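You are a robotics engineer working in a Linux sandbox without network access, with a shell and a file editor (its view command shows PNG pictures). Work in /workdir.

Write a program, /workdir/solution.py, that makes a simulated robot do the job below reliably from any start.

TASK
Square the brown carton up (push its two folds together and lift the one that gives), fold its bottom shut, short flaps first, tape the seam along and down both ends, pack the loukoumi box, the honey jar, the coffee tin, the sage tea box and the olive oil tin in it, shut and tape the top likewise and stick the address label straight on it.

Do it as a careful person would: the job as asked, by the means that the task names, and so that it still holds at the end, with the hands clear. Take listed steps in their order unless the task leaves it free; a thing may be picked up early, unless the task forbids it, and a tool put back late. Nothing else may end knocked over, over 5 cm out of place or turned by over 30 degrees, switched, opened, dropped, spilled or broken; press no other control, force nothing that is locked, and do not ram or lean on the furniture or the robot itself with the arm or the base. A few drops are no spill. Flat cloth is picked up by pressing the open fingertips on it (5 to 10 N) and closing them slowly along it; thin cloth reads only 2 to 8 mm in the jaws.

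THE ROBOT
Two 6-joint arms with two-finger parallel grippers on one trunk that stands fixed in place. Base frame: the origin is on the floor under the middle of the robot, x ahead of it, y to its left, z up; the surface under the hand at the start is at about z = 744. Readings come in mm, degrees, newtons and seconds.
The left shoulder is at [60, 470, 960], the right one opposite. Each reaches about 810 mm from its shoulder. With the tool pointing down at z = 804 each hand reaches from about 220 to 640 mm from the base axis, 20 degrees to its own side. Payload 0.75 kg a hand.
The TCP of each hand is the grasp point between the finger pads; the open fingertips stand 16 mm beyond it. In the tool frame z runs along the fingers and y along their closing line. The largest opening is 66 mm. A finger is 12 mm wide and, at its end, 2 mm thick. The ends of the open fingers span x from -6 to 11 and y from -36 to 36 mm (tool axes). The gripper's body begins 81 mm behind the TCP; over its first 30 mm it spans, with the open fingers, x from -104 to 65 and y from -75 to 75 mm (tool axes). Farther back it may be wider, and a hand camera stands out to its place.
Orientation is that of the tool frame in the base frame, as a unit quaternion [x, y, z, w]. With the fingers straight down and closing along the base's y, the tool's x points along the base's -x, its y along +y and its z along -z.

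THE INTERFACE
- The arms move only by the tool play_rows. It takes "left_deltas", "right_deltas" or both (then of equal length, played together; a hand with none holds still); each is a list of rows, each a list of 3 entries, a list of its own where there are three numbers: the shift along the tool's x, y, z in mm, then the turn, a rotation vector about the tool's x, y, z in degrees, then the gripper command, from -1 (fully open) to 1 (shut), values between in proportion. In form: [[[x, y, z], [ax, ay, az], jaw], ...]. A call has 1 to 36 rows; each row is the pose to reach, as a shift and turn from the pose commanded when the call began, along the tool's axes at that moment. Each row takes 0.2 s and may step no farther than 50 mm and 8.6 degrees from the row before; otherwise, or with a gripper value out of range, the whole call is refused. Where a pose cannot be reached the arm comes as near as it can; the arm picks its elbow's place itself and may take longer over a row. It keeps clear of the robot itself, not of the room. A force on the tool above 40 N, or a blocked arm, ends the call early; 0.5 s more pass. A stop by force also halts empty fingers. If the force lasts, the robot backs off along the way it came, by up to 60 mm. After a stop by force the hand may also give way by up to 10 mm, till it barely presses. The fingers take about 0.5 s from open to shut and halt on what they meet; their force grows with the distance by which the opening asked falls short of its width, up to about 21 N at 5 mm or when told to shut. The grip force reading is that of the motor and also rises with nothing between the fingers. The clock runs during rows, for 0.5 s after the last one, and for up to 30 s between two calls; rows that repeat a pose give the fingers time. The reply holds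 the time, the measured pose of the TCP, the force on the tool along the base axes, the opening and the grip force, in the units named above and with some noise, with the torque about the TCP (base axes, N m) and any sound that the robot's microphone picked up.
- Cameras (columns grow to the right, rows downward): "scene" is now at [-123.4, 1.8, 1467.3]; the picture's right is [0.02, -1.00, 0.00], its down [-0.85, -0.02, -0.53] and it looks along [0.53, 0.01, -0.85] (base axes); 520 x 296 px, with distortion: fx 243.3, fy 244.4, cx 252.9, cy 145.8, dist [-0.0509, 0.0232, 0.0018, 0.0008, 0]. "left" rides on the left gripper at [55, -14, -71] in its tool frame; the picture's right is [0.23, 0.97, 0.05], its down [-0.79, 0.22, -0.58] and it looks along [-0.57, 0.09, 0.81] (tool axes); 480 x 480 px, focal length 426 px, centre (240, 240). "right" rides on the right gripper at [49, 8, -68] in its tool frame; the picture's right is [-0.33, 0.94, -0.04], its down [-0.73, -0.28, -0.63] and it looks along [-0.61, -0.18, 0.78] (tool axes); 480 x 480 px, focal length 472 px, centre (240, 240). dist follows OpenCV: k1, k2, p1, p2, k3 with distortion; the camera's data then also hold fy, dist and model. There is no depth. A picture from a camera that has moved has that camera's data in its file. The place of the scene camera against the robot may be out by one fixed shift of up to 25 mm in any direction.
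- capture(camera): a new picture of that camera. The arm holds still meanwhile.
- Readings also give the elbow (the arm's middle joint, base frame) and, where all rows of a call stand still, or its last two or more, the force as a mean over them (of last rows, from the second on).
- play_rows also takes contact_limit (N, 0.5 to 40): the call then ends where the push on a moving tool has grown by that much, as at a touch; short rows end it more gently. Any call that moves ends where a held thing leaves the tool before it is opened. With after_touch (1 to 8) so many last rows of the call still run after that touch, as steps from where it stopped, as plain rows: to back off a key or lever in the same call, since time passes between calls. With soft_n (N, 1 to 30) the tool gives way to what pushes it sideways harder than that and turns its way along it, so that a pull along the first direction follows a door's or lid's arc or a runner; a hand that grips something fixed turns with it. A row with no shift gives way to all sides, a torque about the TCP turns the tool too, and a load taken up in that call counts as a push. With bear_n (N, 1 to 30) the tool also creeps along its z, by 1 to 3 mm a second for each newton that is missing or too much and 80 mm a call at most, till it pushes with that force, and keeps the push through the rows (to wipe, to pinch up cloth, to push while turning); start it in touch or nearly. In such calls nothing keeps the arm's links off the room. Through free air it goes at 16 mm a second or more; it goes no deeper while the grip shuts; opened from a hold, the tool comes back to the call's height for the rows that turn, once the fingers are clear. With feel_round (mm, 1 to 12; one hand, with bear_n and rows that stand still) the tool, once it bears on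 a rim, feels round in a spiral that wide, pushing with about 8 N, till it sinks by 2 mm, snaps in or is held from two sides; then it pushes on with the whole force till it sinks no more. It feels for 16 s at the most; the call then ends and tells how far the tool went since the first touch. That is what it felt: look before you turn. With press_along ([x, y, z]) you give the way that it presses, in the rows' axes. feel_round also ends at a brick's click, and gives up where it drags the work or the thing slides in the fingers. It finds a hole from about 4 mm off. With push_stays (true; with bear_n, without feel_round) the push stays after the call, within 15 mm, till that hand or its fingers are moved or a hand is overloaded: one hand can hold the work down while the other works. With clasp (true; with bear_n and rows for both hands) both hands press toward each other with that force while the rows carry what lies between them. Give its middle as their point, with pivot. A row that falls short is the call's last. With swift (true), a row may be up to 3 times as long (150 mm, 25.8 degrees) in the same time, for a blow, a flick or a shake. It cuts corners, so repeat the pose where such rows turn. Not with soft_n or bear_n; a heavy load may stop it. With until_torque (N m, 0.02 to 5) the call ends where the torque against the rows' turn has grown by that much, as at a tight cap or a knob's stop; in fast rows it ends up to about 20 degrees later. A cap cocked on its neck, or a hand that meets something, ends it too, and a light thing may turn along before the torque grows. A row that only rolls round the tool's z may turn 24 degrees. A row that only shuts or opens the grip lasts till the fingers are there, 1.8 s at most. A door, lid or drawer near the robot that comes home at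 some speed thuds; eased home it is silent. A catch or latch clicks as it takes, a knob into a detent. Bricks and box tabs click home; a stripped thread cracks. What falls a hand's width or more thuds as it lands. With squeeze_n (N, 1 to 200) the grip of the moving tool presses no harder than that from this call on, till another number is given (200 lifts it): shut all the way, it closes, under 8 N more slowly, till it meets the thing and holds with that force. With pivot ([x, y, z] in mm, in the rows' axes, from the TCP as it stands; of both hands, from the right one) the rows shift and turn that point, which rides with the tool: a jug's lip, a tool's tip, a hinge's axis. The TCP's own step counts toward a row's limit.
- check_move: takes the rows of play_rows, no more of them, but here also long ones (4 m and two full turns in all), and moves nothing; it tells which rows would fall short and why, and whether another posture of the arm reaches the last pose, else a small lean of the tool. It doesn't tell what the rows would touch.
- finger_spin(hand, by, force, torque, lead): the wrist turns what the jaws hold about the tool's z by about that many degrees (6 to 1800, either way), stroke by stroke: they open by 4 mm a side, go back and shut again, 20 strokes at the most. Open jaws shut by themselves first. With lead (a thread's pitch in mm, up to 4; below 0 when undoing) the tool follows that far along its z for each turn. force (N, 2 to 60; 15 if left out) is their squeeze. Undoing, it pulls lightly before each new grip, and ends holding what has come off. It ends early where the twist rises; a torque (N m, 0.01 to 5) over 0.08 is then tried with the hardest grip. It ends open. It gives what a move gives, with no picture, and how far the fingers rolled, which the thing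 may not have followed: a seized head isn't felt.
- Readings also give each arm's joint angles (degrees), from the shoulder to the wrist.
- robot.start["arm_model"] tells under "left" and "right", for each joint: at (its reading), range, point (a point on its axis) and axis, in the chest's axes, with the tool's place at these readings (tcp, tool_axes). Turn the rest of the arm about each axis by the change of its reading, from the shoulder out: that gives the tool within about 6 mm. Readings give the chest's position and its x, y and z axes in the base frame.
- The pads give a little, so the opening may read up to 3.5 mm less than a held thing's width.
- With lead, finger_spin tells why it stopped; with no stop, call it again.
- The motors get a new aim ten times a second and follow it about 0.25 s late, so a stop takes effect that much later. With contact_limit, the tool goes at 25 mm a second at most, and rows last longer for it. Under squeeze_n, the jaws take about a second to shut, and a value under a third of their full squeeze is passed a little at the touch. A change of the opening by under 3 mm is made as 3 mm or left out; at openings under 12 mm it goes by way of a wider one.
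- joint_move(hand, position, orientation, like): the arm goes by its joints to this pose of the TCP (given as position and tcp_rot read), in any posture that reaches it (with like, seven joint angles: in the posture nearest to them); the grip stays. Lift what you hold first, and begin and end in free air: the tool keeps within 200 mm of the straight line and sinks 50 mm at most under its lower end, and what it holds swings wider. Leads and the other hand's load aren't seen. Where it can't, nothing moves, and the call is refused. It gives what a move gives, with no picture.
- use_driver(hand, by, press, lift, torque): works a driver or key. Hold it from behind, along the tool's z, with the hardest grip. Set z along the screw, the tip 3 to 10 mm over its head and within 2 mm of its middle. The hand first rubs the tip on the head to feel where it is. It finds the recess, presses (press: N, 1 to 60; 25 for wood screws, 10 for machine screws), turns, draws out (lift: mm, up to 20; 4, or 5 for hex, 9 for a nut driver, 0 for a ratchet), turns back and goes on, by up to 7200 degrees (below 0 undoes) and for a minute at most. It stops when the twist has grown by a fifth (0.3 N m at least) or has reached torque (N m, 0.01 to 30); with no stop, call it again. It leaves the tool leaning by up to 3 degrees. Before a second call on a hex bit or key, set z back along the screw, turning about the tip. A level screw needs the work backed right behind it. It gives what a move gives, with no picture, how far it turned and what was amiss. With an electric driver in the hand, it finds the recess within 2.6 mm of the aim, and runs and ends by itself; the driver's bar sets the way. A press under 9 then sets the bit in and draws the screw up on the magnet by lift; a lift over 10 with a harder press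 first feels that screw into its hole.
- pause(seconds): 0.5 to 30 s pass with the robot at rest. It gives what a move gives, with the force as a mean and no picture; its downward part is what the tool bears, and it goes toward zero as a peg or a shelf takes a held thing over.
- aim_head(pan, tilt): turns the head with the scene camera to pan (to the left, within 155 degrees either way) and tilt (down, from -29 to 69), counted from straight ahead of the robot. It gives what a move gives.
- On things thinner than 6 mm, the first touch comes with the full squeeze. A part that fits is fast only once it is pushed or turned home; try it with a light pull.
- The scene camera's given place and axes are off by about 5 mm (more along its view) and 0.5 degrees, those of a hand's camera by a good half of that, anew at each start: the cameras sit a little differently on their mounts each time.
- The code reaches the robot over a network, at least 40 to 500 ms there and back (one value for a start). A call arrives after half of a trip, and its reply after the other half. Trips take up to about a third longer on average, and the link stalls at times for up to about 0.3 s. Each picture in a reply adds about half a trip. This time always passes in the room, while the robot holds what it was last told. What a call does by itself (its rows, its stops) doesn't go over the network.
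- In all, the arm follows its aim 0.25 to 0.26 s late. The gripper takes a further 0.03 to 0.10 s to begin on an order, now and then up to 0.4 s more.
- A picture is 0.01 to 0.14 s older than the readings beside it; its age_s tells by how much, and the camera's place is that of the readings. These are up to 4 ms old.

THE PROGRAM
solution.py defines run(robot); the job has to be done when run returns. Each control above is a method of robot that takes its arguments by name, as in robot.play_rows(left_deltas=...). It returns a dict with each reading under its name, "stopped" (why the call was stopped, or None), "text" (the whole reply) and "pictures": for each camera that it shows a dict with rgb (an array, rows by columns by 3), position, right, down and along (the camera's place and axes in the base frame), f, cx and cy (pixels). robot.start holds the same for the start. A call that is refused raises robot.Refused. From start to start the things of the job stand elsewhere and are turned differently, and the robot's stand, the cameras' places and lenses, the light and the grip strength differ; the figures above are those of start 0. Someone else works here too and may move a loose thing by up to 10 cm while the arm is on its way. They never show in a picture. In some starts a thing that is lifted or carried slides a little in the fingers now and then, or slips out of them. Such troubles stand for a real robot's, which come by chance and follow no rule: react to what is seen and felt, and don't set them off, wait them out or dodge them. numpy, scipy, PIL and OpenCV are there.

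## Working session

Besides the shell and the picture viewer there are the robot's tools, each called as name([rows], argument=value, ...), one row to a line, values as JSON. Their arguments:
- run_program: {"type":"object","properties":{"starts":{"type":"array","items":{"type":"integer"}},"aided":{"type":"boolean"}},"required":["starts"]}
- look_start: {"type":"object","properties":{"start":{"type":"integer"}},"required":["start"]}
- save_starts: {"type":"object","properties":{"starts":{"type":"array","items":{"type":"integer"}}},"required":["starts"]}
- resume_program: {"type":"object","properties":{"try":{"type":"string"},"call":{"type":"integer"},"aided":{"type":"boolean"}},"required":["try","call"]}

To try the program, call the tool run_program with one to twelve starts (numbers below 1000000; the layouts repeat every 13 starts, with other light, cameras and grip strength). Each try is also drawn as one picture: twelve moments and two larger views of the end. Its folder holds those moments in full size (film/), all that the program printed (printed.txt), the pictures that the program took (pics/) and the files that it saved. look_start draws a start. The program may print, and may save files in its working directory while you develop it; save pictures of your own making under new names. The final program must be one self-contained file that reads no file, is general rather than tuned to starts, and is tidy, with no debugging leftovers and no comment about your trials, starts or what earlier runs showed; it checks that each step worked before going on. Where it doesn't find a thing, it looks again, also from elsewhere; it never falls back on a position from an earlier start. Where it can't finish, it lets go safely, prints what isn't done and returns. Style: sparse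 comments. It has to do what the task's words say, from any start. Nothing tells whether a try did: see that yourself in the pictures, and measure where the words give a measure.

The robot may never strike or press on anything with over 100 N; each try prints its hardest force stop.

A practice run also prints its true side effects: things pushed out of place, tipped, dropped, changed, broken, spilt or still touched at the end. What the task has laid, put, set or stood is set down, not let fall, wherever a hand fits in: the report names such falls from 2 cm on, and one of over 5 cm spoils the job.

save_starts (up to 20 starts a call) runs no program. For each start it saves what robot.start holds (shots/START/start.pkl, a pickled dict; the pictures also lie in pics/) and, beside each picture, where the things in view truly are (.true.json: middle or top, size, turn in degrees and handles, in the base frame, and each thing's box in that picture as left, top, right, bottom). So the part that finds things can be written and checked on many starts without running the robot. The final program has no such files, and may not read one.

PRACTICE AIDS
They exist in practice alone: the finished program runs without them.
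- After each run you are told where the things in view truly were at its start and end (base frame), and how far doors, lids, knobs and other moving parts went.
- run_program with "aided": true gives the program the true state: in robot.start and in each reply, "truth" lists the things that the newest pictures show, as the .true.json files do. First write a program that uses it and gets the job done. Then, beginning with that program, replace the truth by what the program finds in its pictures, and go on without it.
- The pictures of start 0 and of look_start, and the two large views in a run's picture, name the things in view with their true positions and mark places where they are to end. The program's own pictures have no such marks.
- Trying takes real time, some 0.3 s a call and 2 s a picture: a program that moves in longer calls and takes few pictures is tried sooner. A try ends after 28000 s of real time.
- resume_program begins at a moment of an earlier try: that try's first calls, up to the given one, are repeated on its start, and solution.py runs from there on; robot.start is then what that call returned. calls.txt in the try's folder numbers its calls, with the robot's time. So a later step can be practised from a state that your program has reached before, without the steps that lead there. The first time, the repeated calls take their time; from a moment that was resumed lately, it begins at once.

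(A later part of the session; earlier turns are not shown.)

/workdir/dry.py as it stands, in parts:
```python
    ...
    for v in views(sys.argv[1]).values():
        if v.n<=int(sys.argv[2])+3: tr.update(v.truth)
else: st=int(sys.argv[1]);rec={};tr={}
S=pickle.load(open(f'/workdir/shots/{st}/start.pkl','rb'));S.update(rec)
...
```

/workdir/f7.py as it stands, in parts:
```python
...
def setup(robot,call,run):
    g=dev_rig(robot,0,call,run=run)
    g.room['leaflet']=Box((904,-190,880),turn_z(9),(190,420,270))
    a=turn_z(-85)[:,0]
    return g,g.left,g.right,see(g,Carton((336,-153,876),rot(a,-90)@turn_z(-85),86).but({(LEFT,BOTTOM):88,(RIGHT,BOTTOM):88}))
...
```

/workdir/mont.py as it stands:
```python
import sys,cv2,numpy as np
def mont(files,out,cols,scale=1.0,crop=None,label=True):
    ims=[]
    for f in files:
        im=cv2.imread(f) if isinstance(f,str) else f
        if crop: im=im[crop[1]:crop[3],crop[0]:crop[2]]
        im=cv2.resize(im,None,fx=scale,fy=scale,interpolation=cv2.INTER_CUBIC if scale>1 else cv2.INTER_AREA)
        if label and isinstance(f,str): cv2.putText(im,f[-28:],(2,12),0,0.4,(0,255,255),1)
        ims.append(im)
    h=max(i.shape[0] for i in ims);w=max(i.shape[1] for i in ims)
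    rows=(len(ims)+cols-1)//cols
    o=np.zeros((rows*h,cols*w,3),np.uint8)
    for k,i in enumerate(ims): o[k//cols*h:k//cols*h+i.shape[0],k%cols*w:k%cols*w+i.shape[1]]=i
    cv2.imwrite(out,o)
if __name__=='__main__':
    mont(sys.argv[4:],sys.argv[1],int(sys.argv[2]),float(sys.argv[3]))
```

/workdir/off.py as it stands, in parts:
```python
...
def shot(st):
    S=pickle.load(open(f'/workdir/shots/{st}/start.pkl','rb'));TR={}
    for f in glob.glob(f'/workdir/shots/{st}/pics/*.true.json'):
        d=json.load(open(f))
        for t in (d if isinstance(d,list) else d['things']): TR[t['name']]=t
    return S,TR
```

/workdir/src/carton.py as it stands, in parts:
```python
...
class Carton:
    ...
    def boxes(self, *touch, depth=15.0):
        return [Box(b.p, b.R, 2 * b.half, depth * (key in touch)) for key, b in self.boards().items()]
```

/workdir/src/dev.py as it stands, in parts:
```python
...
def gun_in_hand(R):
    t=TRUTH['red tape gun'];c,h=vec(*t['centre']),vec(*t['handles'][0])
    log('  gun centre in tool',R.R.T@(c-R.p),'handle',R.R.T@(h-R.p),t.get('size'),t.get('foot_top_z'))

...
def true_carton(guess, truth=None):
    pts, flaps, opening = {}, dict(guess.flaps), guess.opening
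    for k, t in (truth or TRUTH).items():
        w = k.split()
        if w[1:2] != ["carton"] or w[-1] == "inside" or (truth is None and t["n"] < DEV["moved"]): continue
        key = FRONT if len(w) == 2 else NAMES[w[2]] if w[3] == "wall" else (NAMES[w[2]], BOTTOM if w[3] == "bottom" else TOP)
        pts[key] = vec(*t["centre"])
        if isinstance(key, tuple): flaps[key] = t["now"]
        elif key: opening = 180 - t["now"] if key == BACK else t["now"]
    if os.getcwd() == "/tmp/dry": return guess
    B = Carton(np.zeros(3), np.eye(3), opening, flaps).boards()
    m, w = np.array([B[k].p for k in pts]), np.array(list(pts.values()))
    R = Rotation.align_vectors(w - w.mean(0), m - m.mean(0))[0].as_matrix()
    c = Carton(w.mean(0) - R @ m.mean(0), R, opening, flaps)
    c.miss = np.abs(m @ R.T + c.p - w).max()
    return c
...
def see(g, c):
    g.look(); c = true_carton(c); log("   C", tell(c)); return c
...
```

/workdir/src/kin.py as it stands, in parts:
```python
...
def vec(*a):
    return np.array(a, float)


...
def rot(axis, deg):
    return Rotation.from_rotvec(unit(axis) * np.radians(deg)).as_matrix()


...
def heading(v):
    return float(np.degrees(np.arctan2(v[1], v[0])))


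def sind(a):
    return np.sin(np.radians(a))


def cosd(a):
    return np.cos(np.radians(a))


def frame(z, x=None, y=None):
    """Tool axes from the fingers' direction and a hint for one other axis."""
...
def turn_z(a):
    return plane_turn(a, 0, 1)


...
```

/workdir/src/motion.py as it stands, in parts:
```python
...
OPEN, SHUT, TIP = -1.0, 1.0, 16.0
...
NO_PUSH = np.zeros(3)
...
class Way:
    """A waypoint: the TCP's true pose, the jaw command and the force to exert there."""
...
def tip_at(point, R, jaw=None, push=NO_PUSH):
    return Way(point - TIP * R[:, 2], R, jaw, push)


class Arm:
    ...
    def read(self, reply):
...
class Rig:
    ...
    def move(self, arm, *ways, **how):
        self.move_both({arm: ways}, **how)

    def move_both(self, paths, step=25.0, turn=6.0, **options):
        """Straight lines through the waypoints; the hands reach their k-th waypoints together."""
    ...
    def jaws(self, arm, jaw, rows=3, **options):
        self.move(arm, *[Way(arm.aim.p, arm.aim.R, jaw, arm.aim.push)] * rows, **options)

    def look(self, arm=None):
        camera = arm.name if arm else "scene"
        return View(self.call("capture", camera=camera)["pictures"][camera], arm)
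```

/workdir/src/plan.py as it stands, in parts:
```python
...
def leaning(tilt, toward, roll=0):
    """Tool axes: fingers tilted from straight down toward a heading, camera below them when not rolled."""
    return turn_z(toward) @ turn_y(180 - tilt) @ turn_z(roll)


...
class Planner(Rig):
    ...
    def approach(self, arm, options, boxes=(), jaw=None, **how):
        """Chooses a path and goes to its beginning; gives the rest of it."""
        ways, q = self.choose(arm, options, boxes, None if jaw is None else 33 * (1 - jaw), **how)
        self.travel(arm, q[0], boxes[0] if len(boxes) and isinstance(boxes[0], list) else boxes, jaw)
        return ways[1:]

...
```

```bash
cd /workdir && cat e4.py e5.py; echo ------; cat e8.py; echo -----; cat lg lq; cat off.py sheet.py; ls runs | tail -5; ls runs/040_start0 runs/040_start0/film
```

```text
def main(robot):
    g=dev_rig(robot,1);L,R=g.arms;T=g.table
    g.move_both({L:[Way(vec(330,300,1050),DOWN,OPEN)],R:[Way(vec(380,-400,1050),DOWN,OPEN)]})
    g.call('aim_head',pan=-8,tilt=48)
    u=vec(cosd(-33),sind(-33),0);v=np.cross(Z,u);c=vec(481,-536,T)
    h=c-82*u-16.5*v+27*Z
    RR=frame(u*sind(35)-Z*cosd(35),y=v)
    peek(g,L,vec(400,20,900),vec(400,-400,850))
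    g.jump(R,tip_at(h+100*Z,RR).p,RR)
    g.move(R,tip_at(h,RR),step=12);g.jaws(R,SHUT,5);g.look();gun_in_hand(R)
    for z in (60,120,180,230,270):
        k=35*max(0,1-z/200)
        R.load=2+2.5*z/270
        g.move(R,tip_at(h+z*Z+z*.3*u,frame(u*sind(k)-Z*cosd(k),y=v)),step=8);g.look(L);gun_in_hand(R)
    g.look(R)
    g.move(R,tip_at(vec(450,-180,T+290),DOWN),step=12);g.look(L);gun_in_hand(R);g.look(R);g.look()
def main(robot):
    g=dev_rig(robot,1,27);L,R=g.arms;T=g.table
    u=vec(-.624,0,.782);G=np.column_stack([u,Y,np.cross(u,Y)]);rol=vec(-131.9,-33,188.3)
    R.load=3.5;R.load_at=vec(-65,16,96);R.push_at=rol
    def W(p,d,f=0,go=vec(.64,.768,0)):
        w=np.cross(-Z,-go);M=rot(w,-d)@np.column_stack([-Z,-go,w]);RR=M@G.T
        return Way(p-RR@rol,RR,push=-f*Z)
    def at(y,z): return vec(345,-390,T+26+z)+(y+380)*vec(.64,.768,0)
    g.move(R,W(at(-320,30),-30),W(at(-320,-8),-30,10),step=5);g.look(L);gun_in_hand(R)
    g.move(R,W(at(-270,-8),-30,10),step=5);g.look(L);gun_in_hand(R)
    g.move(R,W(at(-270,0),-30),W(at(-240,30),-30),step=5);g.look(L);gun_in_hand(R)
    g.move(R,W(at(-220,0),-30),W(at(-220,-8),-30,10),step=5);g.look(L);gun_in_hand(R)
    for d in (0,20,35):
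        g.move(R,W(at(-220,-3),d,5),step=10,turn=3);g.look(L);gun_in_hand(R)
    g.move(R,W(at(-220,40),35),step=5);g.look(L);g.look()
------
def main(robot):
    g,L,R,c=setup(robot,124,39)
    a,n=c.R[:,0],c.R[:,2];top=c.middle+52.5*Z
    RL=leaning(45,-60,0);pl=top-85*a-22*n
    g.move(L,back(L.aim,0,80),tip_at(pl-15*n+75*Z,RL,SHUT),tip_at(pl-15*n+45*Z,RL),tip_at(pl,RL,push=-4*Z),step=10)
    wl,wr=L.aim,Way(R.aim.p,R.aim.R,push=-4*Z);sh=vec(0,15,0)
    def mv(w,k): 
        t=w.p+TIP*w.R[:,2];return tip_at(top+rot(Z,k)@(t-top)+sh*k/55,w.R,None,w.push)
    g.move_both({L:[mv(wl,k) for k in (0,20,40,60,72)],R:[mv(wr,k) for k in (0,20,40,60,72)]},step=8,turn=4);c=see(g,c)
    g.move_both({h:[back(h.aim,0,80)] for h in g.arms});c=see(g,c)
    p=vec(540,-560,g.table)
    g.peek(R,p+vec(-40,0,360),p,c.boxes());log([t for k,t in TRUTH.items() if 'gun' in k])
-----
#!/bin/bash
cd /workdir; d=$(python3 -c "from sheet import rundir;print(rundir('${1:-last}'))"); sed -E 's/\. /  /g; s/\.\]/]/g; s/ +/ /g; s/\[ /[/g' $d/log.txt
#!/bin/bash
/workdir/lg $1 | grep -v -e pic -e chose | sed -E 's/q \[[^]]*\]//; s/up \[[^]]*\]//; s/(e \[[^]]*\]) \[[^]]*\]/\1/'
import pickle,sys,os,glob
from sheet import rundir
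from mont import mont
for f in ('kin','calib','motion','plan','carton'): exec(open(f'/workdir/src/{f}.py').read())
np.set_printoptions(precision=1,suppress=True,linewidth=190)
def views(run):
    out={}
    for d in pickle.load(open(rundir(run)+'/views.pkl','rb')):
        v=View.__new__(View);v.__dict__.update(d);out[v.n]=v
    return out
def ortho(v,o,e1,e2,r1,r2,s=3,grid=20):
    A,B=np.meshgrid(np.arange(r1[0],r1[1],1/s),np.arange(r2[1],r2[0],-1/s))
    u=v.project(o+A.reshape(-1,1)*e1+B.reshape(-1,1)*e2).astype(np.float32).reshape(*A.shape,2)
    im=cv2.remap(v.rgb[:,:,::-1],u,None,cv2.INTER_CUBIC);im=(255*(im/255.)**.7).astype(np.uint8);g=im.copy()
    for k in range(-1000,1000,grid):
        x=int((k-r1[0])*s);y=int((r2[1]-k)*s)
        cv2.line(g,(x,0),(x,9999),(0,255,0),1);cv2.line(g,(0,y),(9999,y),(0,255,0),1)
    im=cv2.addWeighted(im,.75,g,.25,0)
    for k in range(-1000,1000,grid):
        cv2.putText(im,str(k),(int((k-r1[0])*s),10),0,.35,(0,255,255));cv2.putText(im,str(k),(0,int((r2[1]-k)*s)),0,.35,(0,255,255))
    return im
import json
def shot(st):
    S=pickle.load(open(f'/workdir/shots/{st}/start.pkl','rb'));TR={}
    for f in glob.glob(f'/workdir/shots/{st}/pics/*.true.json'):
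        d=json.load(open(f))
        for t in (d if isinstance(d,list) else d['things']): TR[t['name']]=t
    return S,TR
#!/usr/bin/env python3
"""sheet.py RUN[:start] cams(l/r/s) [from] [to] [cols] [scale] [out] ; numbers are call numbers"""
import sys,glob,cv2,numpy as np,os,pickle
from mont import mont
def rundir(s):
    s=str(s).split(':')
    if s[0]=='last': s[0]=sorted(os.listdir('/workdir/runs'))[-1].split('_')[0]
    return sorted(glob.glob('/workdir/runs/%03d_*'%int(s[0])+('start'+s[1] if len(s)>1 else '')))[0]
if __name__=='__main__':
  a=sys.argv[2:]+[None]*6
  lo=int(a[1] or 1);hi=int(a[2] or 99999)
  ims=[]
  for v in pickle.load(open(rundir(sys.argv[1])+'/views.pkl','rb')):
    c=v['hand'] or 'scene'
    if c[0] in a[0] and lo<=v['n']<=hi:
        im=v['rgb'][:,:,::-1]
        if c!='scene':
            k=int(np.round(np.degrees(np.arctan2(v['R'][2,0],-v['R'][2,1]))/90))
            im=np.rot90(im,k).copy()
        else:
            q=(np.array([400,-150,850])-v['p'])@v['R'];u=q[:2]/q[2]*v['focal']+v['centre'];w=int(v['focal'][0]*float(os.environ.get('Z',0.75)))
            im=cv2.resize(cv2.getRectSubPix(im.copy(),(w,w),tuple(u)),(480,480),interpolation=cv2.INTER_CUBIC)
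        im=(255*(im/255.)**0.75).astype(np.uint8)
        cv2.putText(im,str(v['n'])+c[0],(3,26),0,1,(0,255,255),2); ims.append(im)
  ims=ims or [np.zeros((20,20,3),np.uint8)]
  mont(ims,a[5] or '/workdir/v/a.png',int(a[3] or 5),float(a[4] or 0.6)); print(len(ims))
036_start0
037_start0
038_start0
039_start0
040_start0
runs/040_start0:
calls.txt
film
film.png
log.txt
pics
printed.txt
rec.pkl
solution.py
views.pkl

runs/040_start0/film:
00_191s.png
01_206s.png
02_206s.png
03_218s.png
04_218s.png
05_218s.png
06_218s.png
07_228s.png
08_228s.png
09_229s.png
10_229s.png
11_233s.png
```

```bash
cd /workdir && cat src/calib.py; for r in 036 037 039; do echo "=== $r"; awk '/^def edge_pose/{f=1} f&&/^def main/{g=1} g' runs/${r}_start0/solution.py; done
```

```text
# ---------------------------------------------------------------- calibration

# Joint zeros, shoulder shift, bending of three joints, camera shift and camera turn.
SPREAD = vec(1, .5, .6, 2.5, 1.5, 3, 2.5, 2.5, 2, .15, .25, .25, 2, 2, 3, .25, .25, .25)


def joint_error(trim, weight):
    return trim[:6] + np.r_[0, 0, trim[9:12], 0] * weight


class View:
    """A picture and the pose of its camera."""

    def __init__(self, picture, arm=None):
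        self.rgb = np.ascontiguousarray(picture["rgb"], np.uint8)
        self.focal = vec(picture["f"], picture.get("fy", picture["f"]))
        self.centre = vec(picture["cx"], picture["cy"]) - 0.5
        self.dist = picture.get("dist")
        self.p = vec(*picture["position"])
        self.R = Rotation.from_matrix(np.column_stack([picture[k] for k in ("right", "down", "along")])).as_matrix()
        self.free = np.ones(self.rgb.shape[:2], bool)
        self.hand = arm and arm.name
        if arm:
            self.q, self.weight = arm.q.copy(), own_weight(arm.name, arm.q)
            _, _, p, R = chain(arm.name, arm.q)
            self.mount = arm.mount
            gap = np.r_[self.p - self.R @ self.mount[1].T @ self.mount[0] - p, logm(self.R @ self.mount[1].T @ R.T)]
            self.q += joint_step(arm.name, arm.q, gap)
            self.place(arm.trim)

    def place(self, trim):
        _, _, p, R = chain(self.hand, self.q + joint_error(trim, self.weight))
        self.p = p + trim[6:9] + R @ (self.mount[0] + trim[12:15])
        self.R = R @ expm(trim[15:18]) @ self.mount[1]
        return self

    def project(self, points):
        q = (np.atleast_2d(points) - self.p) @ self.R
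        u = q[:, :2] / np.maximum(q[:, 2:], 1.0)
        if self.dist is not None:
            k1, k2, p1, p2 = self.dist[:4]
            a, b = np.clip(u, -2, 2).T
            r = a * a + b * b
            k = 1 + k1 * r + k2 * r * r
            u = np.column_stack([a * k + 2 * p1 * a * b + p2 * (r + 2 * a * a),
                                 b * k + 2 * p2 * a * b + p1 * (r + 2 * b * b)])
        return u * self.focal + self.centre

    def rays(self, pixels):
        u = (np.atleast_2d(pixels) - self.centre) / self.focal
        if self.dist is not None:
            u = cv2.undistortPoints(u[:, None], np.eye(3), np.asarray(self.dist, float))[:, 0]
        return np.column_stack([u, np.ones(len(u))]) @ self.R.T

    def on_level(self, pixels, z):
        d = self.rays(pixels)
        return self.p + d * ((z - self.p[2]) / np.minimum(d[:, 2:], -1e-3))


def joint_step(hand, q, gap):
    scale = vec(1, 1, 1, 2, 2, 2)
    J = jacobian(hand, q) * scale[:, None]
    return np.linalg.solve(J.T @ J + 0.3 * np.eye(6), J.T @ (gap * scale))


def feature_tracks(views):
    sift = cv2.SIFT_create(1200, contrastThreshold=0.015)
    spots, codes = [], []
    for v in views:
        keys, d = sift.detectAndCompute(cv2.cvtColor(v.rgb, cv2.COLOR_RGB2GRAY), v.free.astype(np.uint8))
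        d = np.zeros((0, 128), np.float32) if d is None else d
        spots.append(np.array([k.pt for k in keys]).reshape(-1, 2) - 0.25)
        codes.append(np.sqrt(d / (d.sum(1, keepdims=True) + 1e-6)))
    parent = {}

    def root(x):
        while parent.setdefault(x, x) != x:
            x = parent[x]
        return x

    for i, a in enumerate(views):
        for j, b in enumerate(views[:i]):
            if min(len(codes[i]), len(codes[j])) < 15:
                continue
            alike = codes[i] @ codes[j].T
            rows = np.arange(len(alike))
            best = np.argpartition(-alike, 1, axis=1)[:, :2]
            d = np.sqrt(np.maximum(2 - 2 * alike[rows[:, None], best], 0))
            ok = (d[:, 0] < 0.78 * d[:, 1]) & (alike.argmax(0)[best[:, 0]] == rows)
            if ok.sum() < 15:
                continue
            ia, ib = rows[ok], best[ok, 0]
            _, good = cv2.findEssentialMat((spots[i][ia] - a.centre) / a.focal, (spots[j][ib] - b.centre) / b.focal,
                                           np.eye(3), cv2.RANSAC, 0.999, 0.003)
            if good is not None and good.sum() >= 13:
                for x, y in zip(ia[good[:, 0] > 0], ib[good[:, 0] > 0]):
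                    parent[root((i, x))] = root((j, y))
    tracks = {}
    for x in list(parent):
        tracks.setdefault(root(x), []).append((x[0], spots[x[0]][x[1]]))
    return [t for t in tracks.values() if len({i for i, _ in t}) == len(t)]


def adjust(views, tracks):
    """Bundle adjustment of both arms' trims; also gives their covariance and the points seen."""
    points, seen = [], []
    for track in tracks:
        rays = [(views[i].p, unit(views[i].rays(u)[0])) for i, u in track]
        A = sum(np.eye(3) - np.outer(d, d) for _, d in rays) + 0.004 * np.eye(3)
        x = np.linalg.solve(A, sum(p - d * (d @ p) for p, d in rays) + 0.004 * (rays[0][0] + 700 * rays[0][1]))
        if all(unit(x - p) @ d > cosd(9) and norm(x - p) > 130 for p, d in rays):
            seen += [(i, len(points), *u) for i, u in track]
            points.append(x)
    if len(points) < 100:
        return None
    points, seen = np.array(points), np.array(seen)
    I, J = seen[:, 0].astype(int), seen[:, 1].astype(int)
    focal, centre = np.array([v.focal for v in views])[I], np.array([v.centre for v in views])[I]
    n = len(SPREAD)
    is_right = np.array([v.hand == "right" for v in views])
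    trims, prior = np.zeros((2, n)), np.tile(SPREAD ** -2, 2)

    def poses(t):
        placed = [v.place(t[int(r)]) for v, r in zip(views, is_right)]
        return np.array([v.p for v in placed])[I], np.array([v.R for v in placed])[I]

    def misses(pose, pts):
        q = np.einsum("ni,nij->nj", pts[J] - pose[0], pose[1])
        return q[:, :2] / np.maximum(q[:, 2:], 20) * focal + centre - seen[:, 2:]

    for turn in range(26):
        pose = poses(trims)
        r = misses(pose, points)
        w = (max(1.0, 30 * 0.8 ** turn) ** 2 + (r ** 2).sum(1))[:, None] ** -0.5
        A = np.stack([(misses(poses(trims + 1e-3 * e), points) - r) * w for e in np.eye(n)], 2) * 1e3
        A = np.concatenate([A * ~is_right[I, None, None], A * is_right[I, None, None]], 2)
        B = np.stack([(misses(pose, points + 1e-3 * e) - r) * w for e in np.eye(3)], 2) * 1e3
        r = r * w
        H, W, g = np.zeros((len(points), 3, 3)), np.zeros((len(points), 3, 2 * n)), np.zeros((len(points), 3))
        np.add.at(H, J, B.transpose(0, 2, 1) @ B)
        np.add.at(W, J, B.transpose(0, 2, 1) @ A)
        np.add.at(g, J, np.einsum("nij,ni->nj", B, r))
        H = np.linalg.inv(H + 1e-4 * np.trace(H, axis1=1, axis2=2)[:, None, None] * np.eye(3) + 1e-12 * np.eye(3))
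        A, HW = A.reshape(-1, 2 * n), (H @ W).reshape(-1, 2 * n)
        S = A.T @ A - W.reshape(-1, 2 * n).T @ HW + np.diag(prior)
        step = -np.linalg.solve(S, A.T @ r.ravel() + prior * trims.ravel() - HW.T @ g.ravel())
        points = points - np.einsum("nij,nj->ni", H, g + W @ step)
        trims = trims + step.reshape(2, n)
    worst = np.zeros(len(points))
    np.maximum.at(worst, J, np.linalg.norm(misses(poses(trims), points), axis=1))
    return trims, np.linalg.inv(S), points[worst < 1.5]
=== 036
def main(robot):
    g,L,R,c=setup(robot,89,28)
    a,n=c.R[:,0],c.R[:,2]
    def on(wall,f,s,r):
        p,al,way,out=c.flap(wall,BOTTOM,f);return p+(80-s)*c.across+r*way+2*out
    RL=leaning(62,heading(a),180)
    fs=(25,40,52,65,78,98)
    E=lambda f,rho,gap,push,s=50,z=0: edge_pose(on(RIGHT,f,s,45)+z*Z,-a,n,rho,gap,push,dip=8+(98-f)*.4)
    RL=leaning(62,heading(a),90)
    wr=g.approach(R,[[back(E(25,10,66,0),40)]+[E(f,10,66,4*(f>60)+8*(f>90)) for f in fs]],[c.boxes()]+[[]]*6,OPEN)
    wl=g.approach(L,[[tip_at(on(LEFT,f,115,45),RL,push=-(4*(f>60)+6*(f>90))*Z) for f in (10,)+fs]],[c.boxes()]+[[]]*6,SHUT)
    g.move_both({L:wl,R:wr},step=8);see(g,c)
    for rho,gap,f in ((50,66,14),(85,66,14),(90,48,14),(90,32,14)):
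        g.move(R,E(98,rho,gap,f),turn=5);see(g,c)
    for rho,gap,f,s,z in ((60,36,7,66,5),(30,55,6,98,6),(5,66,9,118,6)):
        g.move(R,E(98,rho,gap,f,s,z),turn=5);see(g,c)
=== 037
def main(robot):
    g,L,R,c=setup(robot,99,36)
    a,n=c.R[:,0],c.R[:,2]
    def on(wall,f,s,r):
        p,al,way,out=c.flap(wall,BOTTOM,f);return p+(80-s)*c.across+r*way+2*out
    E=lambda f,rho,gap,push,s=50,z=0: edge_pose(on(RIGHT,f,s,45)+z*Z,-a,n,rho,gap,push,dip=8+(98-f)*.4)
    for rho,gap,f,s,z in ((80,66,2,52,7),(60,66,2,75,8),(40,66,3,98,8),(20,66,5,115,7),(5,66,12,122,4)):
        g.move(R,E(98,rho,gap,f,s,z),turn=5);see(g,c)
    g.move(L,back(L.aim,0,10),back(L.aim,80,20));c=see(g,c)
    def lo(wall,f,s,r,RR,push=0,jaw=None):
        p,al,way,out=c.flap(wall,BOTTOM,f);return tip_at(p+s*a+r*way+2*out,RR,jaw,-push*Z)
    RL=leaning(55,heading(a)+50,180-45)
    ws=g.approach(L,[[lo(FRONT,f,-10,70,RL,3*(f>50)) for f in (-25,0,15,30,45,55,75,91)]],[c.boxes()]+[[]]*7,SHUT)
    g.move(R,E(98,0,0,12,56,8),step=6);see(g,c)
    g.move(L,*ws,step=8);c=see(g,c)
    g.move(L,*ws[:2:-1],back(ws[3],50));g.move(R,back(R.aim,0,45),back(R.aim,70,60));c=see(g,c)
    g.peek(R,c.middle+vec(-100,-230,200),c.middle,c.boxes())
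=== 039
def main(robot):
    g,L,R,c=setup(robot,116,38)
    a,n=c.R[:,0],c.R[:,2]
    def on(wall,f,s,r):
        p,al,way,out=c.flap(wall,BOTTOM,f);return p+(80-s)*al+r*way+2*out
    E=lambda rho,gap,push,s=50,z=0,dip=8: edge_pose(on(RIGHT,98,s,45)+z*Z,-a,n,rho,gap,push,dip=dip)
    F=lambda rho,gap,push,s=48,z=0,dip=8: edge_pose(on(LEFT,98,s,45)+z*Z,a,-n,rho,gap,push,flip=-1,dip=dip)
    g.move(R,E(5,66,0,115,85),E(45,0,0,45,85,20),E(45,0,0,45,60,20),E(45,0,10,52,9,20),step=8);see(g,c)
    g.move(L,F(85,66,14),F(88,48,14),F(88,30,14),F(88,30,14),F(70,30,7,58,4),F(45,42,5,84,10,15),F(20,62,5,112,13,25),F(0,66,12,118,8,33),turn=5,step=6);see(g,c)
    c=see(g,c);top=c.middle+52.5*Z
    RR=leaning(30,70,135);pr=top+80*a+30*n
    g.move(R,back(R.aim,0,30),tip_at(pr+30*Z,RR),tip_at(pr,RR,push=-6*Z),step=10)
    wl=F(0,66,9,118,8,33);sh=vec(-10,10,0)
    def mv(w,k,t): 
        v=about(w,top,Z,k);return Way(v.p+sh*k/55,rot(Z,k*t)@w.R,None,w.push)
    wr=R.aim
    g.move_both({L:[mv(wl,k,.3) for k in (0,20,40,58)],R:[mv(wr,k,0) for k in (0,20,40,58)]},step=8,turn=4)
    g.move(R,back(R.aim,30,40));c=see(g,c)
    t=TRUTH['red tape gun'];p=vec(*t['centre'])
    g.peek(R,p+vec(-40,0,330),p,c.boxes());log(TRUTH['red tape gun'])
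```

View /workdir/runs/040_start0/film.png

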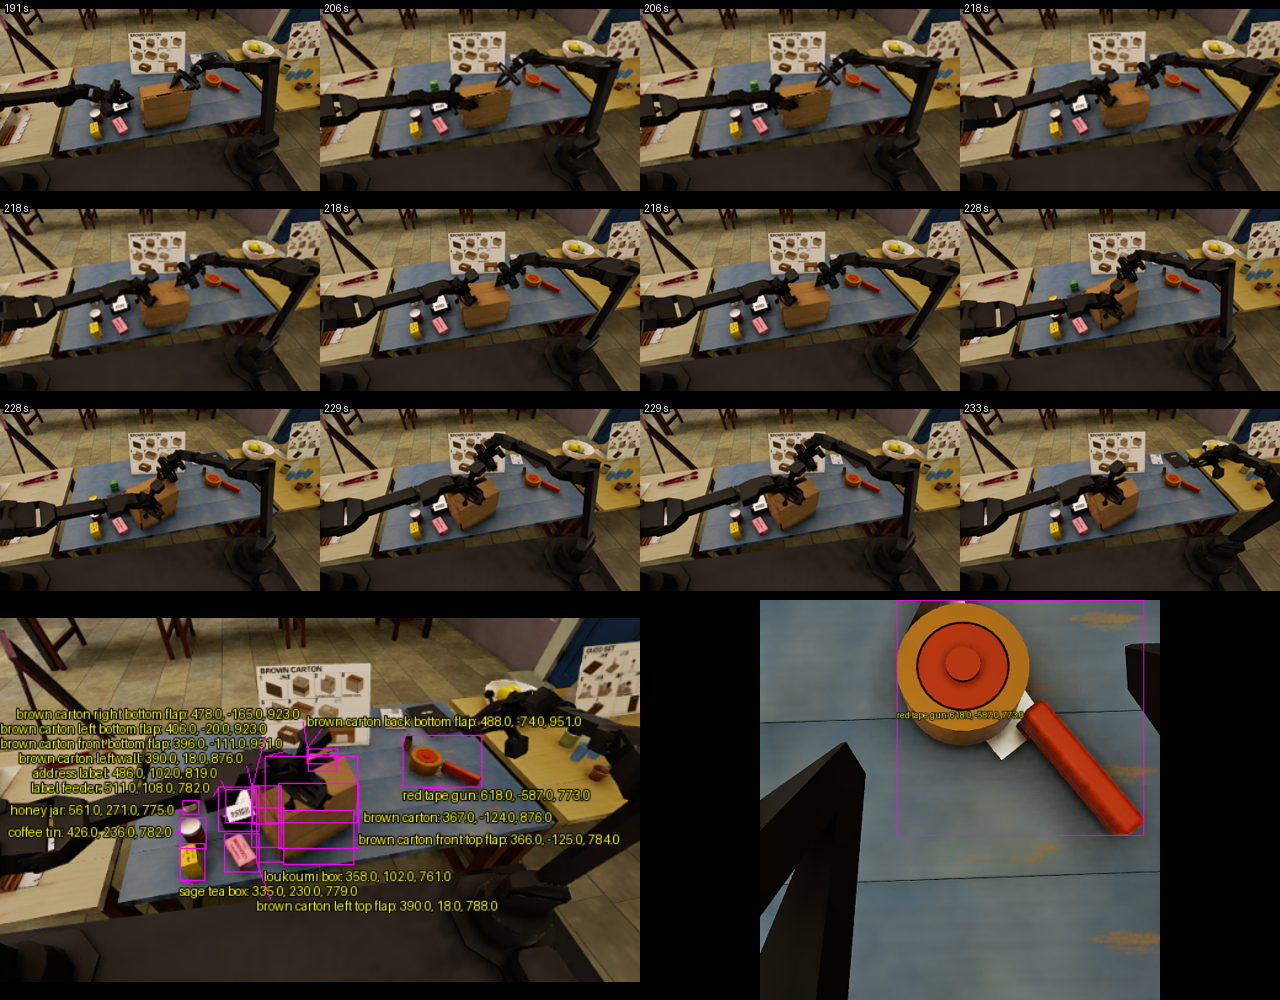

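```bash
cd /workdir && cat runs/040_start0/log.txt | tail -8; ls runs/040_start0/pics | tail; python3 - <<'E'
from off import *
S,TR=shot(0)
for k,t in TR.items(): print(t)
E
```

```text
129 l p [ 324. -121. 1019.] e [-2.3  0.3 -0.5] [-0.   0.1 -0.5] q [67. 31. 64. -7. 42. 14.] F [ 0. -1. -6.] w 0.0
129 r p [ 500. -124. 1024.] e [-1.3  1.2  2.2] [-0.3 -0.   0.1] q [32. 24. 68. 20. 65. 90.] F [ 2.  2. -5.] w 0.0
130 pic scene
   C mid [442. -92. 876.] yaw -65 up [0.0, -1.0, 0.0] open 88 B[52, 89, 53, 89] T[0, 0, 0, 0]
   chose r of 270 score -0.8 gap 198.3 tilt 45 toward 4 [-19.  -2. 112.  32.  31. 119.] 0.0s
131 r p [ 512. -567. 1022.] e [-2.2  0.1  1. ] [ 0.2 -0.1 -0. ] q [-19.  -3. 112.  33.  32. 116.] F [10. -2.  1.] w 65.7
132 pic right
[{'name': 'red tape gun', 'centre': [618.0, -587.0, 773.0], 'size': [307.0, 125.0, 58.0], 'yaw': 40.0, 'tilt': 0, 'foot_top_z': [744.0, 802.0], 'handles': [[558.0, -660.0, 773.0]], 'n': 132}]
167_scene.json
167_scene.png
170_scene.json
170_scene.png
172_scene.json
172_scene.png
174_right.json
174_right.png
{'name': 'loukoumi box', 'centre': [358.0, 102.0, 761.0], 'size': [100.0, 52.0, 34.0], 'yaw': 27.0, 'tilt': 0, 'foot_top_z': [744.0, 778.0], 'box': [73, 0, 184, 85]}
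{'name': 'brown carton inside', 'top': [418.0, -147.0, 828.0], 'size': [228.0, 148.0], 'yaw': -81.0}
{'name': 'honey jar', 'centre': [561.0, 271.0, 775.0], 'size': [50.0, 50.0, 62.0], 'yaw': -93.0, 'tilt': 0, 'foot_top_z': [744.0, 807.0], 'box': [265, 232, 320, 310]}
{'name': 'coffee tin', 'centre': [426.0, 236.0, 782.0], 'size': [58.0, 58.0, 76.0], 'yaw': 5.0, 'tilt': 0, 'foot_top_z': [744.0, 820.0], 'box': [248, 85, 331, 193]}
{'name': 'sage tea box', 'centre': [335.0, 230.0, 779.0], 'size': [62.0, 42.0, 70.0], 'yaw': -167.0, 'tilt': 0, 'foot_top_z': [744.0, 814.0], 'box': [277, 0, 352, 64]}
{'name': 'olive oil tin', 'centre': [671.0, 144.0, 782.0], 'size': [55.0, 36.0, 76.0], 'yaw': -80.0, 'tilt': 0, 'foot_top_z': [744.0, 820.0], 'box': [118, 295, 186, 370]}
{'name': 'address label', 'centre': [486.0, 102.0, 819.0], 'size': [76.0, 114.0, 0.0], 'yaw': -76.0, 'tilt': 0, 'foot_top_z': [819.0, 820.0], 'box': [24, 121, 162, 257]}
{'name': 'brown carton left bottom flap', 'centre': [370.0, -115.0, 753.0], 'handles': [[342.0, -145.0, 754.0]], 'moves': 'turns', 'axis': [0.16, -0.99, 0.03], 'pivot': [410.0, -108.0, 753.0], 'now': 0.0, 'shut_open': [90.0, 0.0]}
{'name': 'brown carton front bottom flap', 'centre': [372.0, -155.0, 746.0], 'handles': [[334.0, -122.0, 746.0]], 'moves': 'turns', 'axis': [-0.16, 0.99, 0.0], 'pivot': [412.0, -148.0, 746.0], 'now': 0.0, 'shut_open': [90.0, 0.0]}
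{'name': 'label feeder', 'centre': [511.0, 108.0, 782.0], 'size': [120.0, 118.0, 75.0], 'yaw': -76.0, 'tilt': 0, 'foot_top_z': [744.0, 819.0], 'box': [15, 126, 202, 280]}
{'name': 'brown carton left wall', 'centre': [456.0, -101.0, 753.0], 'moves': 'turns', 'axis': [-0.99, -0.16, 0.0], 'pivot': [469.0, -180.0, 754.0], 'now': 2.0, 'shut_open': [90.0, 0.0]}
{'name': 'brown carton back bottom flap', 'centre': [398.0, -313.0, 756.0], 'handles': [[372.0, -356.0, 756.0]], 'moves': 'turns', 'axis': [0.16, -0.99, 0.0], 'pivot': [438.0, -306.0, 756.0], 'now': 0.0, 'shut_open': [90.0, 0.0]}
{'name': 'brown carton left top flap', 'centre': [542.0, -87.0, 753.0], 'handles': [[574.0, -82.0, 753.0]], 'moves': 'turns', 'axis': [-0.16, 0.99, -0.03], 'pivot': [502.0, -93.0, 753.0], 'now': 0.0, 'shut_open': [90.0, 0.0]}
{'name': 'brown carton back wall', 'centre': [488.0, -298.0, 756.0], 'moves': 'turns', 'axis': [-0.99, -0.16, 0.0], 'pivot': [507.0, -417.0, 754.0], 'now': 178.0, 'shut_open': [90.0, 0.0]}
{'name': 'brown carton front top flap', 'centre': [552.0, -126.0, 746.0], 'handles': [[584.0, -121.0, 746.0]], 'moves': 'turns', 'axis': [0.16, -0.99, 0.0], 'pivot': [512.0, -132.0, 746.0], 'now': 0.0, 'shut_open': [90.0, 0.0], 'box': [0, 159, 7, 177]}
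{'name': 'brown carton back top flap', 'centre': [578.0, -284.0, 756.0], 'handles': [[610.0, -278.0, 756.0]], 'moves': 'turns', 'axis': [-0.16, 0.99, 0.0], 'pivot': [538.0, -290.0, 756.0], 'now': 0.0, 'shut_open': [90.0, 0.0]}
```

```bash
cd /workdir && cat >> f7.py <<'E'
def gun_pick(g,c,centre,yaw):
    R,T=g.right,g.table
    u=vec(cosd(yaw),sind(yaw),0);v=np.cross(Z,u);cc=vec(*centre,T)
    h=cc-82*u-16.5*v+27*Z
    RR=frame(u*sind(35)-Z*cosd(35),y=v)
    g.move(R,*g.approach(R,[[tip_at(h+100*Z,RR),tip_at(h,RR)]],c.boxes(),OPEN),step=12);g.jaws(R,SHUT,5)
    for z in (60,120,180,230,270):
        k=35*max(0,1-z/200);R.load=2+1.5*z/270;R.load_at=vec(-65,16,96)
        g.move(R,tip_at(h+z*Z+min(z,120)*.2*u-max(z-120,0)*.6*X,frame(u*sind(k)-Z*cosd(k),y=v)),step=8)
GU=vec(-.624,0,.782);GG=np.column_stack([GU,Y,np.cross(GU,Y)]);ROL=vec(-131.9,-33,188.3)
def gun_way(p,d,go,push=NO_PUSH):
    w=np.cross(-Z,-go);M=rot(w,-d)@np.column_stack([-Z,-go,w]);RR=M@GG.T
    return Way(p-RR@ROL,RR,push=push)
E
cat > e8.py <<'E'
def main(robot):
    g,L,R,c=setup(robot,132,40)
    y0=heading(c.R[:,0]);m0=c.middle;m1=vec(430,-190,m0[2]);y1=-15
    def W(arm,t,out,z,f):
        a=turn_z(y0+t*(y1-y0))[:,0];s=-arm.side
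        RR=leaning(50,-55+15*t,180) if arm is L else leaning(35,95+25*t,0)
        return tip_at(m0+t*(m1-m0)+s*(124+out)*a+(20+z)*Z,RR,SHUT,-s*f*a)
    seq=[(0,40,30,0),(0,10,0,0),(0,0,0,0),(0,0,0,7),(0,0,15,7),(.33,0,15,7),(.66,0,15,7),(1,0,15,7),(1,0,0,7),(1,0,0,0),(1,25,0,0),(1,40,110,0)]
    ws={h:g.approach(h,[[W(h,*s) for s in seq]],[c.boxes()]+[[]]*11,SHUT) for h in g.arms}
    g.move_both({h:w[:4] for h,w in ws.items()},step=8);see(g,c)
    g.move_both({h:w[4:] for h,w in ws.items()},step=8);c=see(g,c)
    gun_pick(g,c,(618,-587),40);g.look(R);gun_in_hand(R);g.look()
E
./mk f7.py e8.py && python3 dry.py 40 132; tail -3 runs/040_start0/calls.txt
```

```text
[] Traceback (most recent call last):
    main(robot)
    ws={h:g.approach(h,[[W(h,*s) for s in seq]],[c.boxes()]+[[]]*11,SHUT) for h in g.arms}
    ways, q = self.choose(arm, options, boxes, None if jaw is None else 33 * (1 - jaw), **how)
    t = time.time(); w, q = _choose(self, arm, options, *a, **k)
    raise Trouble(f"no room for the {arm.name} hand ({nearest:.0f} mm)")
<run_path>.Trouble: no room for the left hand (-inf mm)


130 229.1 s capture
131 232.9 s play_rows
132 233.0 s capture
```

```bash
cd /workdir && python3 - <<'E'
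s=open('e8.py').read()
s=s.replace("def W(arm,t,out,z,f):","def W(arm,o,t,out,z,f):").replace("RR=leaning(50,-55+15*t,180) if arm is L else leaning(35,95+25*t,0)","RR=leaning(o[0],heading(-s*turn_z(y0)[:,0])+o[1]+20*t,o[2])")
s=s.replace("[[W(h,*s) for s in seq]]","[[W(h,(a,b,r),*s) for s in seq] for a in (35,50,60) for b in (-20,0,20) for r in (0,90,180,-90)]").replace("430,-190","420,-170")
open('e8.py','w').write(s)
E
./mk f7.py e8.py && python3 dry.py 40 132; grep chose /tmp/dry/log.txt
```

```text
dry ok
   chose l of 36 score -1.6 gap 36.9 tilt 35 toward -45 [ 77.  35.  53. -20.  63.  37.] 0.0s
   chose r of 36 score -2.1 gap 36.0 tilt 50 toward 95 [10. 41. 50. 50. 86. 93.] 0.0s
   chose r of 1 score -2.4 gap 41.9 tilt 35 toward 40 [ -33.   44.   84.   45.   50. -102.] 0.0s
```

resume_program(try="040_start0", call=132, aided=true)

```text
start 0: the program ran to its end; ended at 236 s after 2 calls; force stops 0; side effects: none; picture: runs/041_start0/film.png
truly, at the start (base frame, mm): loukoumi box middle [358.0, 102.0, 761.0], turned 27.0 degrees; brown carton inside top [418.0, -147.0, 828.0], turned -81.0 degrees; honey jar middle [561.0, 271.0, 775.0], turned -93.0 degrees; coffee tin middle [426.0, 236.0, 782.0], turned 5.0 degrees; sage tea box middle [335.0, 230.0, 779.0], turned -167.0 degrees; olive oil tin middle [671.0, 144.0, 782.0], turned -80.0 degrees; address label middle [486.0, 102.0, 819.0], turned -76.0 degrees; brown carton left bottom flap middle [370.0, -115.0, 753.0], turned to 0.0 degrees (shut 90.0, open 0.0); brown carton front bottom flap middle [372.0, -155.0, 746.0], turned to 0.0 degrees (shut 90.0, open 0.0); label feeder middle [511.0, 108.0, 782.0], turned -76.0 degrees; brown carton left wall middle [456.0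, -101.0, 753.0], turned to 2.0 degrees (shut 90.0, open 0.0); brown carton back bottom flap middle [398.0, -313.0, 756.0], turned to 0.0 degrees (shut 90.0, open 0.0); brown carton left top flap middle [542.0, -87.0, 753.0], turned to 0.0 degrees (shut 90.0, open 0.0); brown carton back wall middle [488.0, -298.0, 756.0], turned to 178.0 degrees (shut 90.0, open 0.0); brown carton front top flap middle [552.0, -126.0, 746.0], turned to 0.0 degrees (shut 90.0, open 0.0); brown carton back top flap middle [578.0, -284.0, 756.0], turned to 0.0 degrees (shut 90.0, open 0.0)
truly, at the end (base frame, mm): brown carton middle [367.0, -124.0, 876.0], turned -65.0 degrees; loukoumi box middle [358.0, 102.0, 761.0], turned 27.0 degrees; brown carton inside top [440.0, -89.0, 920.0], turned -65.0 degrees; honey jar middle [561.0, 271.0, 775.0], turned -93.0 degrees; coffee tin middle [426.0, 236.0, 782.0], turned 5.0 degrees; sage tea box middle [335.0, 230.0, 779.0], turned -167.0 degrees; olive oil tin middle [671.0, 144.0, 782.0], turned -80.0 degrees; address label middle [486.0, 102.0, 819.0], turned -76.0 degrees; brown carton left wall middle [390.0, 18.0, 876.0], turned to 87.6 degrees (shut 90.0, open 0.0); brown carton left bottom flap middle [406.0, -20.0, 923.0], turned to 88.8 degrees (shut 90.0, open 0.0); brown carton left top flap middle [390.0, 18.0, 788.0], turned to 0.0 degrees (shut 90.0, open 0.0); brown carton front bottom flap middle [396.0, -111.0, 951.0], turned to 52.0 degrees (shut 90.0, open 0.0); brown carton back bottom flap middle [488.0, -74.0, 951.0], turned to 52.9 degrees (shut 90.0, open 0.0); brown carton back wall middle [517.0, -60.0, 876.0], turned to 92.4 degrees (shut 90.0, open 0.0); label feeder middle [511.0, 108.0, 782.0], turned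 -76.0 degrees; brown carton front top flap middle [366.0, -125.0, 784.0], turned to -0.4 degrees (shut 90.0, open 0.0)
truly, parts that move: brown carton left bottom flap turns from 90 (shut) to 0 (open) degrees: 0 at the start, 0 to 90 on the way, 88.8 at the end; brown carton front bottom flap turns from 90 (shut) to 0 (open) degrees: 0 at the start, 0 to 90.3 on the way, 52 at the end; brown carton left wall turns from 90 (shut) to 0 (open) degrees: 2 at the start, 2 to 88.2 on the way, 87.6 at the end; brown carton back bottom flap turns from 90 (shut) to 0 (open) degrees: 0 at the start, 0 to 90.3 on the way, 52.9 at the end; brown carton left top flap turns from 90 (shut) to 0 (open) degrees: 0 at the start, 0 to 0 on the way, 0 at the end; brown carton back wall turns from 90 (shut) to 0 (open) degrees: 178 at the start, 92.4 to 178 on the way, 92.4 at the end; brown carton front top flap turns from 90 (shut) to 0 (open) degrees: 0 at the start, -1.8 to 0 on the way, -0.4 at the end; brown carton back top flap turns from 90 (shut) to 0 (open) degrees: 0 at the start, 0 to 0 on the way, 0 at the end
```

```bash
cd /workdir && ./lq; python3 sheet.py last lrs 1 999 5 0.6
```

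```text
 C mid [442 -92 876] yaw -65  open 88 B[52, 89, 53, 89] T[0, 0, 0, 0]
134 l p [369 63 938] e [1.2 -0.9 -0.4]  F [1 -3 4] w 0.0
Traceback (most recent call last):
<run_path>.Trouble: no room for the right hand (-inf mm)

1
```

View /workdir/v/a.png

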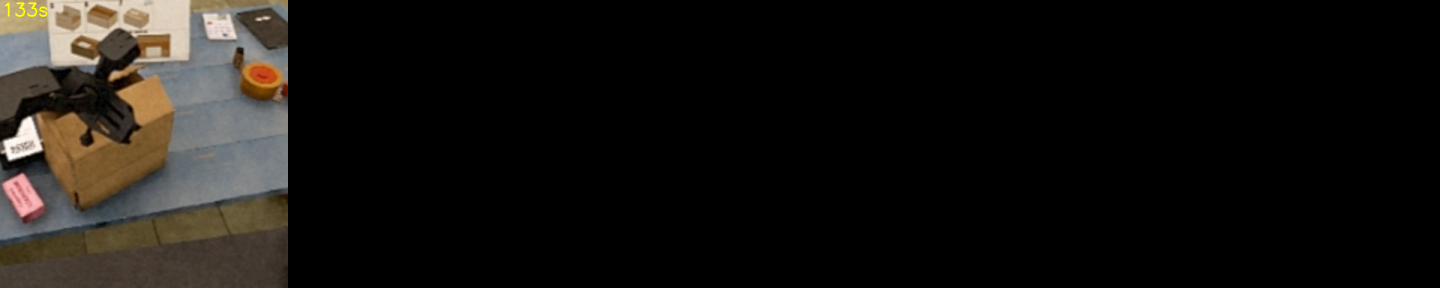

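```bash
cd /workdir && python3 - <<'E'
s=open('dry.py').read()
s=s.replace("        if v.n<=int(sys.argv[2])+3: tr.update(v.truth)\n","        if v.n<=int(sys.argv[2])+1:\n            tr.update(v.truth)\n            if sum('carton' in k for k in v.truth)>3: os.makedirs('/tmp/dry',exist_ok=True);pickle.dump(v.truth,open('/tmp/dry/first.pkl','wb'))\n")
open('dry.py','w').write(s)
s=open('src/dev.py').read()
s=s.replace('''    pts, flaps, opening = {}, dict(guess.flaps), guess.opening
''','''    pts, flaps, opening = {}, dict(guess.flaps), guess.opening
    if os.getcwd() == "/tmp/dry":
        if not os.path.exists("first.pkl"): return guess
        truth = pickle.load(open("first.pkl", "rb")); os.remove("first.pkl")
''').replace('''    if os.getcwd() == "/tmp/dry": return guess\n''','')
open('src/dev.py','w').write(s)
s=open('e8.py').read()
s=s.replace("for b in (-20,0,20)","for b in (-50,-35,-20,0,20)").replace("+20*t,","+10*t,")
open('e8.py','w').write(s)
E
./mk f7.py e8.py && python3 dry.py 40 132; grep -e chose -e ' C ' /tmp/dry/log.txt
```

```text
dry ok
   C mid [442. -92. 876.] yaw -65 up [0.0, -1.0, 0.0] open 88 B[52, 89, 53, 89] T[0, 0, 0, 0]
   chose l of 60 score -1.5 gap 37.2 tilt 35 toward -55 [ 75.  33.  57. -14.  58.  25.] 0.0s
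   chose r of 60 score -1.3 gap 35.3 tilt 35 toward 75 [ 16.  31.  60.  31.  73. 115.] 0.0s
   C mid [442. -92. 876.] yaw -65 up [0.0, -1.0, 0.0] open 88 B[52, 89, 53, 89] T[0, 0, 0, 0]
   C mid [442. -92. 876.] yaw -65 up [0.0, -1.0, 0.0] open 88 B[52, 89, 53, 89] T[0, 0, 0, 0]
   chose r of 1 score -2.6 gap 41.9 tilt 35 toward 40 [ -33.   44.   84.   45.   50. -102.] 0.0s
```

resume_program(try="040_start0", call=132, aided=true)

```text
start 0: the program ran to its end; ended at 274 s after 19 calls; force stops 0; side effects: parcel gun is still touched; picture: runs/042_start0/film.png
truly, at the start (base frame, mm): loukoumi box middle [358.0, 102.0, 761.0], turned 27.0 degrees; brown carton inside top [418.0, -147.0, 828.0], turned -81.0 degrees; honey jar middle [561.0, 271.0, 775.0], turned -93.0 degrees; coffee tin middle [426.0, 236.0, 782.0], turned 5.0 degrees; sage tea box middle [335.0, 230.0, 779.0], turned -167.0 degrees; olive oil tin middle [671.0, 144.0, 782.0], turned -80.0 degrees; address label middle [486.0, 102.0, 819.0], turned -76.0 degrees; brown carton left bottom flap middle [370.0, -115.0, 753.0], turned to 0.0 degrees (shut 90.0, open 0.0); brown carton front bottom flap middle [372.0, -155.0, 746.0], turned to 0.0 degrees (shut 90.0, open 0.0); label feeder middle [511.0, 108.0, 782.0], turned -76.0 degrees; brown carton left wall middle [456.0, -101.0, 753.0], turned to 2.0 degrees (shut 90.0, open 0.0); brown carton back bottom flap middle [398.0, -313.0, 756.0], turned to 0.0 degrees (shut 90.0, open 0.0); brown carton left top flap middle [542.0, -87.0, 753.0], turned to 0.0 degrees (shut 90.0, open 0.0); brown carton back wall middle [488.0, -298.0, 756.0], turned to 178.0 degrees (shut 90.0, open 0.0); brown carton front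 top flap middle [552.0, -126.0, 746.0], turned to 0.0 degrees (shut 90.0, open 0.0); brown carton back top flap middle [578.0, -284.0, 756.0], turned to 0.0 degrees (shut 90.0, open 0.0)
truly, at the end (base frame, mm): brown carton middle [385.0, -238.0, 876.0], turned -17.0 degrees; loukoumi box middle [358.0, 102.0, 761.0], turned 27.0 degrees; brown carton inside top [408.0, -160.0, 920.0], turned -17.0 degrees; coffee tin middle [426.0, 236.0, 782.0], turned 5.0 degrees; sage tea box middle [335.0, 230.0, 779.0], turned -167.0 degrees; olive oil tin middle [671.0, 144.0, 782.0], turned -80.0 degrees; red tape gun middle [508.0, -600.0, 969.0], turned 40.0 degrees; brown carton left bottom flap middle [333.0, -139.0, 923.0], turned to 88.8 degrees (shut 90.0, open 0.0); brown carton left wall middle [295.0, -126.0, 876.0], turned to 87.6 degrees (shut 90.0, open 0.0); brown carton front bottom flap middle [394.0, -207.0, 952.0], turned to 51.9 degrees (shut 90.0, open 0.0); brown carton back bottom flap middle [429.0, -114.0, 951.0], turned to 52.8 degrees (shut 90.0, open 0.0); brown carton left top flap middle [295.0, -126.0, 788.0], turned to 0.0 degrees (shut 90.0, open 0.0); brown carton right bottom flap middle [490.0, -182.0, 923.0], turned to 88.8 degrees (shut 90.0, open 0.0); brown carton right wall middle [528.0, -195.0, 876.0], turned to 87.6 degrees (shut 90.0, open 0.0); brown carton right top flap middle [528.0, -196.0, 788.0], turned to -0.0 degrees (shut 90.0, open 0.0); label feeder middle [511.0, 108.0, 782.0], turned -76.0 degrees
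truly, parts that move: brown carton left bottom flap turns from 90 (shut) to 0 (open) degrees: 0 at the start, 0 to 88.8 on the way, 88.8 at the end; brown carton front bottom flap turns from 90 (shut) to 0 (open) degrees: 0 at the start, 0 to 52 on the way, 51.9 at the end; brown carton left wall turns from 90 (shut) to 0 (open) degrees: 2 at the start, 2 to 87.6 on the way, 87.6 at the end; brown carton back bottom flap turns from 90 (shut) to 0 (open) degrees: 0 at the start, 0 to 52.9 on the way, 52.8 at the end; brown carton left top flap turns from 90 (shut) to 0 (open) degrees: 0 at the start, 0 to 0 on the way, 0 at the end; brown carton back wall turns from 90 (shut) to 0 (open) degrees: 178 at the start, 92.4 to 178 on the way, 92.4 at the end; brown carton front top flap turns from 90 (shut) to 0 (open) degrees: 0 at the start, -0.4 to 0.2 on the way, 0.2 at the end; brown carton back top flap turns from 90 (shut) to 0 (open) degrees: 0 at the start, 0 to 0 on the way, 0 at the end
```

```bash
cd /workdir && ./lq; python3 sheet.py last lrs 1 999 5 0.6
```

```text
 C mid [442 -92 876] yaw -65  open 88 B[52, 89, 53, 89] T[0, 0, 0, 0]
134 l p [369 63 938] e [1.1 -0.8 -0.3]  F [2 -2 4] w 0.0
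135 r p [506 -247 941] e [-2.2 1.7 1.8]  F [-9 -2 -0] w 0.0
136 l p [387 29 924] e [1.5 1.3 0.4]  F [-2 4 -8] w 0.0
136 r p [493 -220 923] e [1.4 -7.2 -0.7]  F [3 -2 -8] w 0.0
 C mid [436 -96 884] yaw -62  open 88 B[52, 89, 53, 89] T[0, 0, 0, 0]
138 l p [268 -124 926] e [-0.5 -0.6 1.3]  F [0 -3 -5] w 0.0
138 r p [562 -218 925] e [-2.1 -0.4 0.5]  F [1 1 -7] w 0.0
139 l p [257 -120 1019] e [0.6 0.1 0.3]  F [1 -1 -6] w 0.0
139 r p [575 -220 1020] e [-0.8 1.3 1.1]  F [-15 -4 -4] w 0.0
 C mid [412 -161 876] yaw -17  open 88 B[52, 89, 53, 89] T[0, 0, 0, 0]
141 r p [568 -644 891] e [1 -2 1.2]  F [1 -1 3] w 65.7
142 r p [558 -659 883] e [-0.8 -1 -1.1]  F [2 -3 3] w 65.7
143 r p [557 -658 785] e [-2.2 -0.1 1.2]  F [-1 0 4] w 65.7
144 r p [558 -660 785] e [-0.9 -1.3 1.2]  F [-4 2 4] w 21.7
145 r p [570 -649 848] e [0.2 -0.1 2.4]  F [2 -1 -9] w 21.7
146 r p [582 -639 910] e [1.1 0.6 3.7]  F [-13 7 -2] w 21.7
147 r p [547 -638 969] e [-0.7 -0.5 2 ]  F [1 0 -9] w 22.0
148 r p [518 -636 1018] e [-0.6 0.8 0.7]  F [6 -2 -8] w 21.7
149 r p [493 -637 1058] e [-1.2 0.3 1.1]  F [3 -2 -9] w 21.7
 gun centre in tool [-35.3 18.6 88.9] handle [5.4 1.4 5.1] [818.0, 1120.0]
5
```

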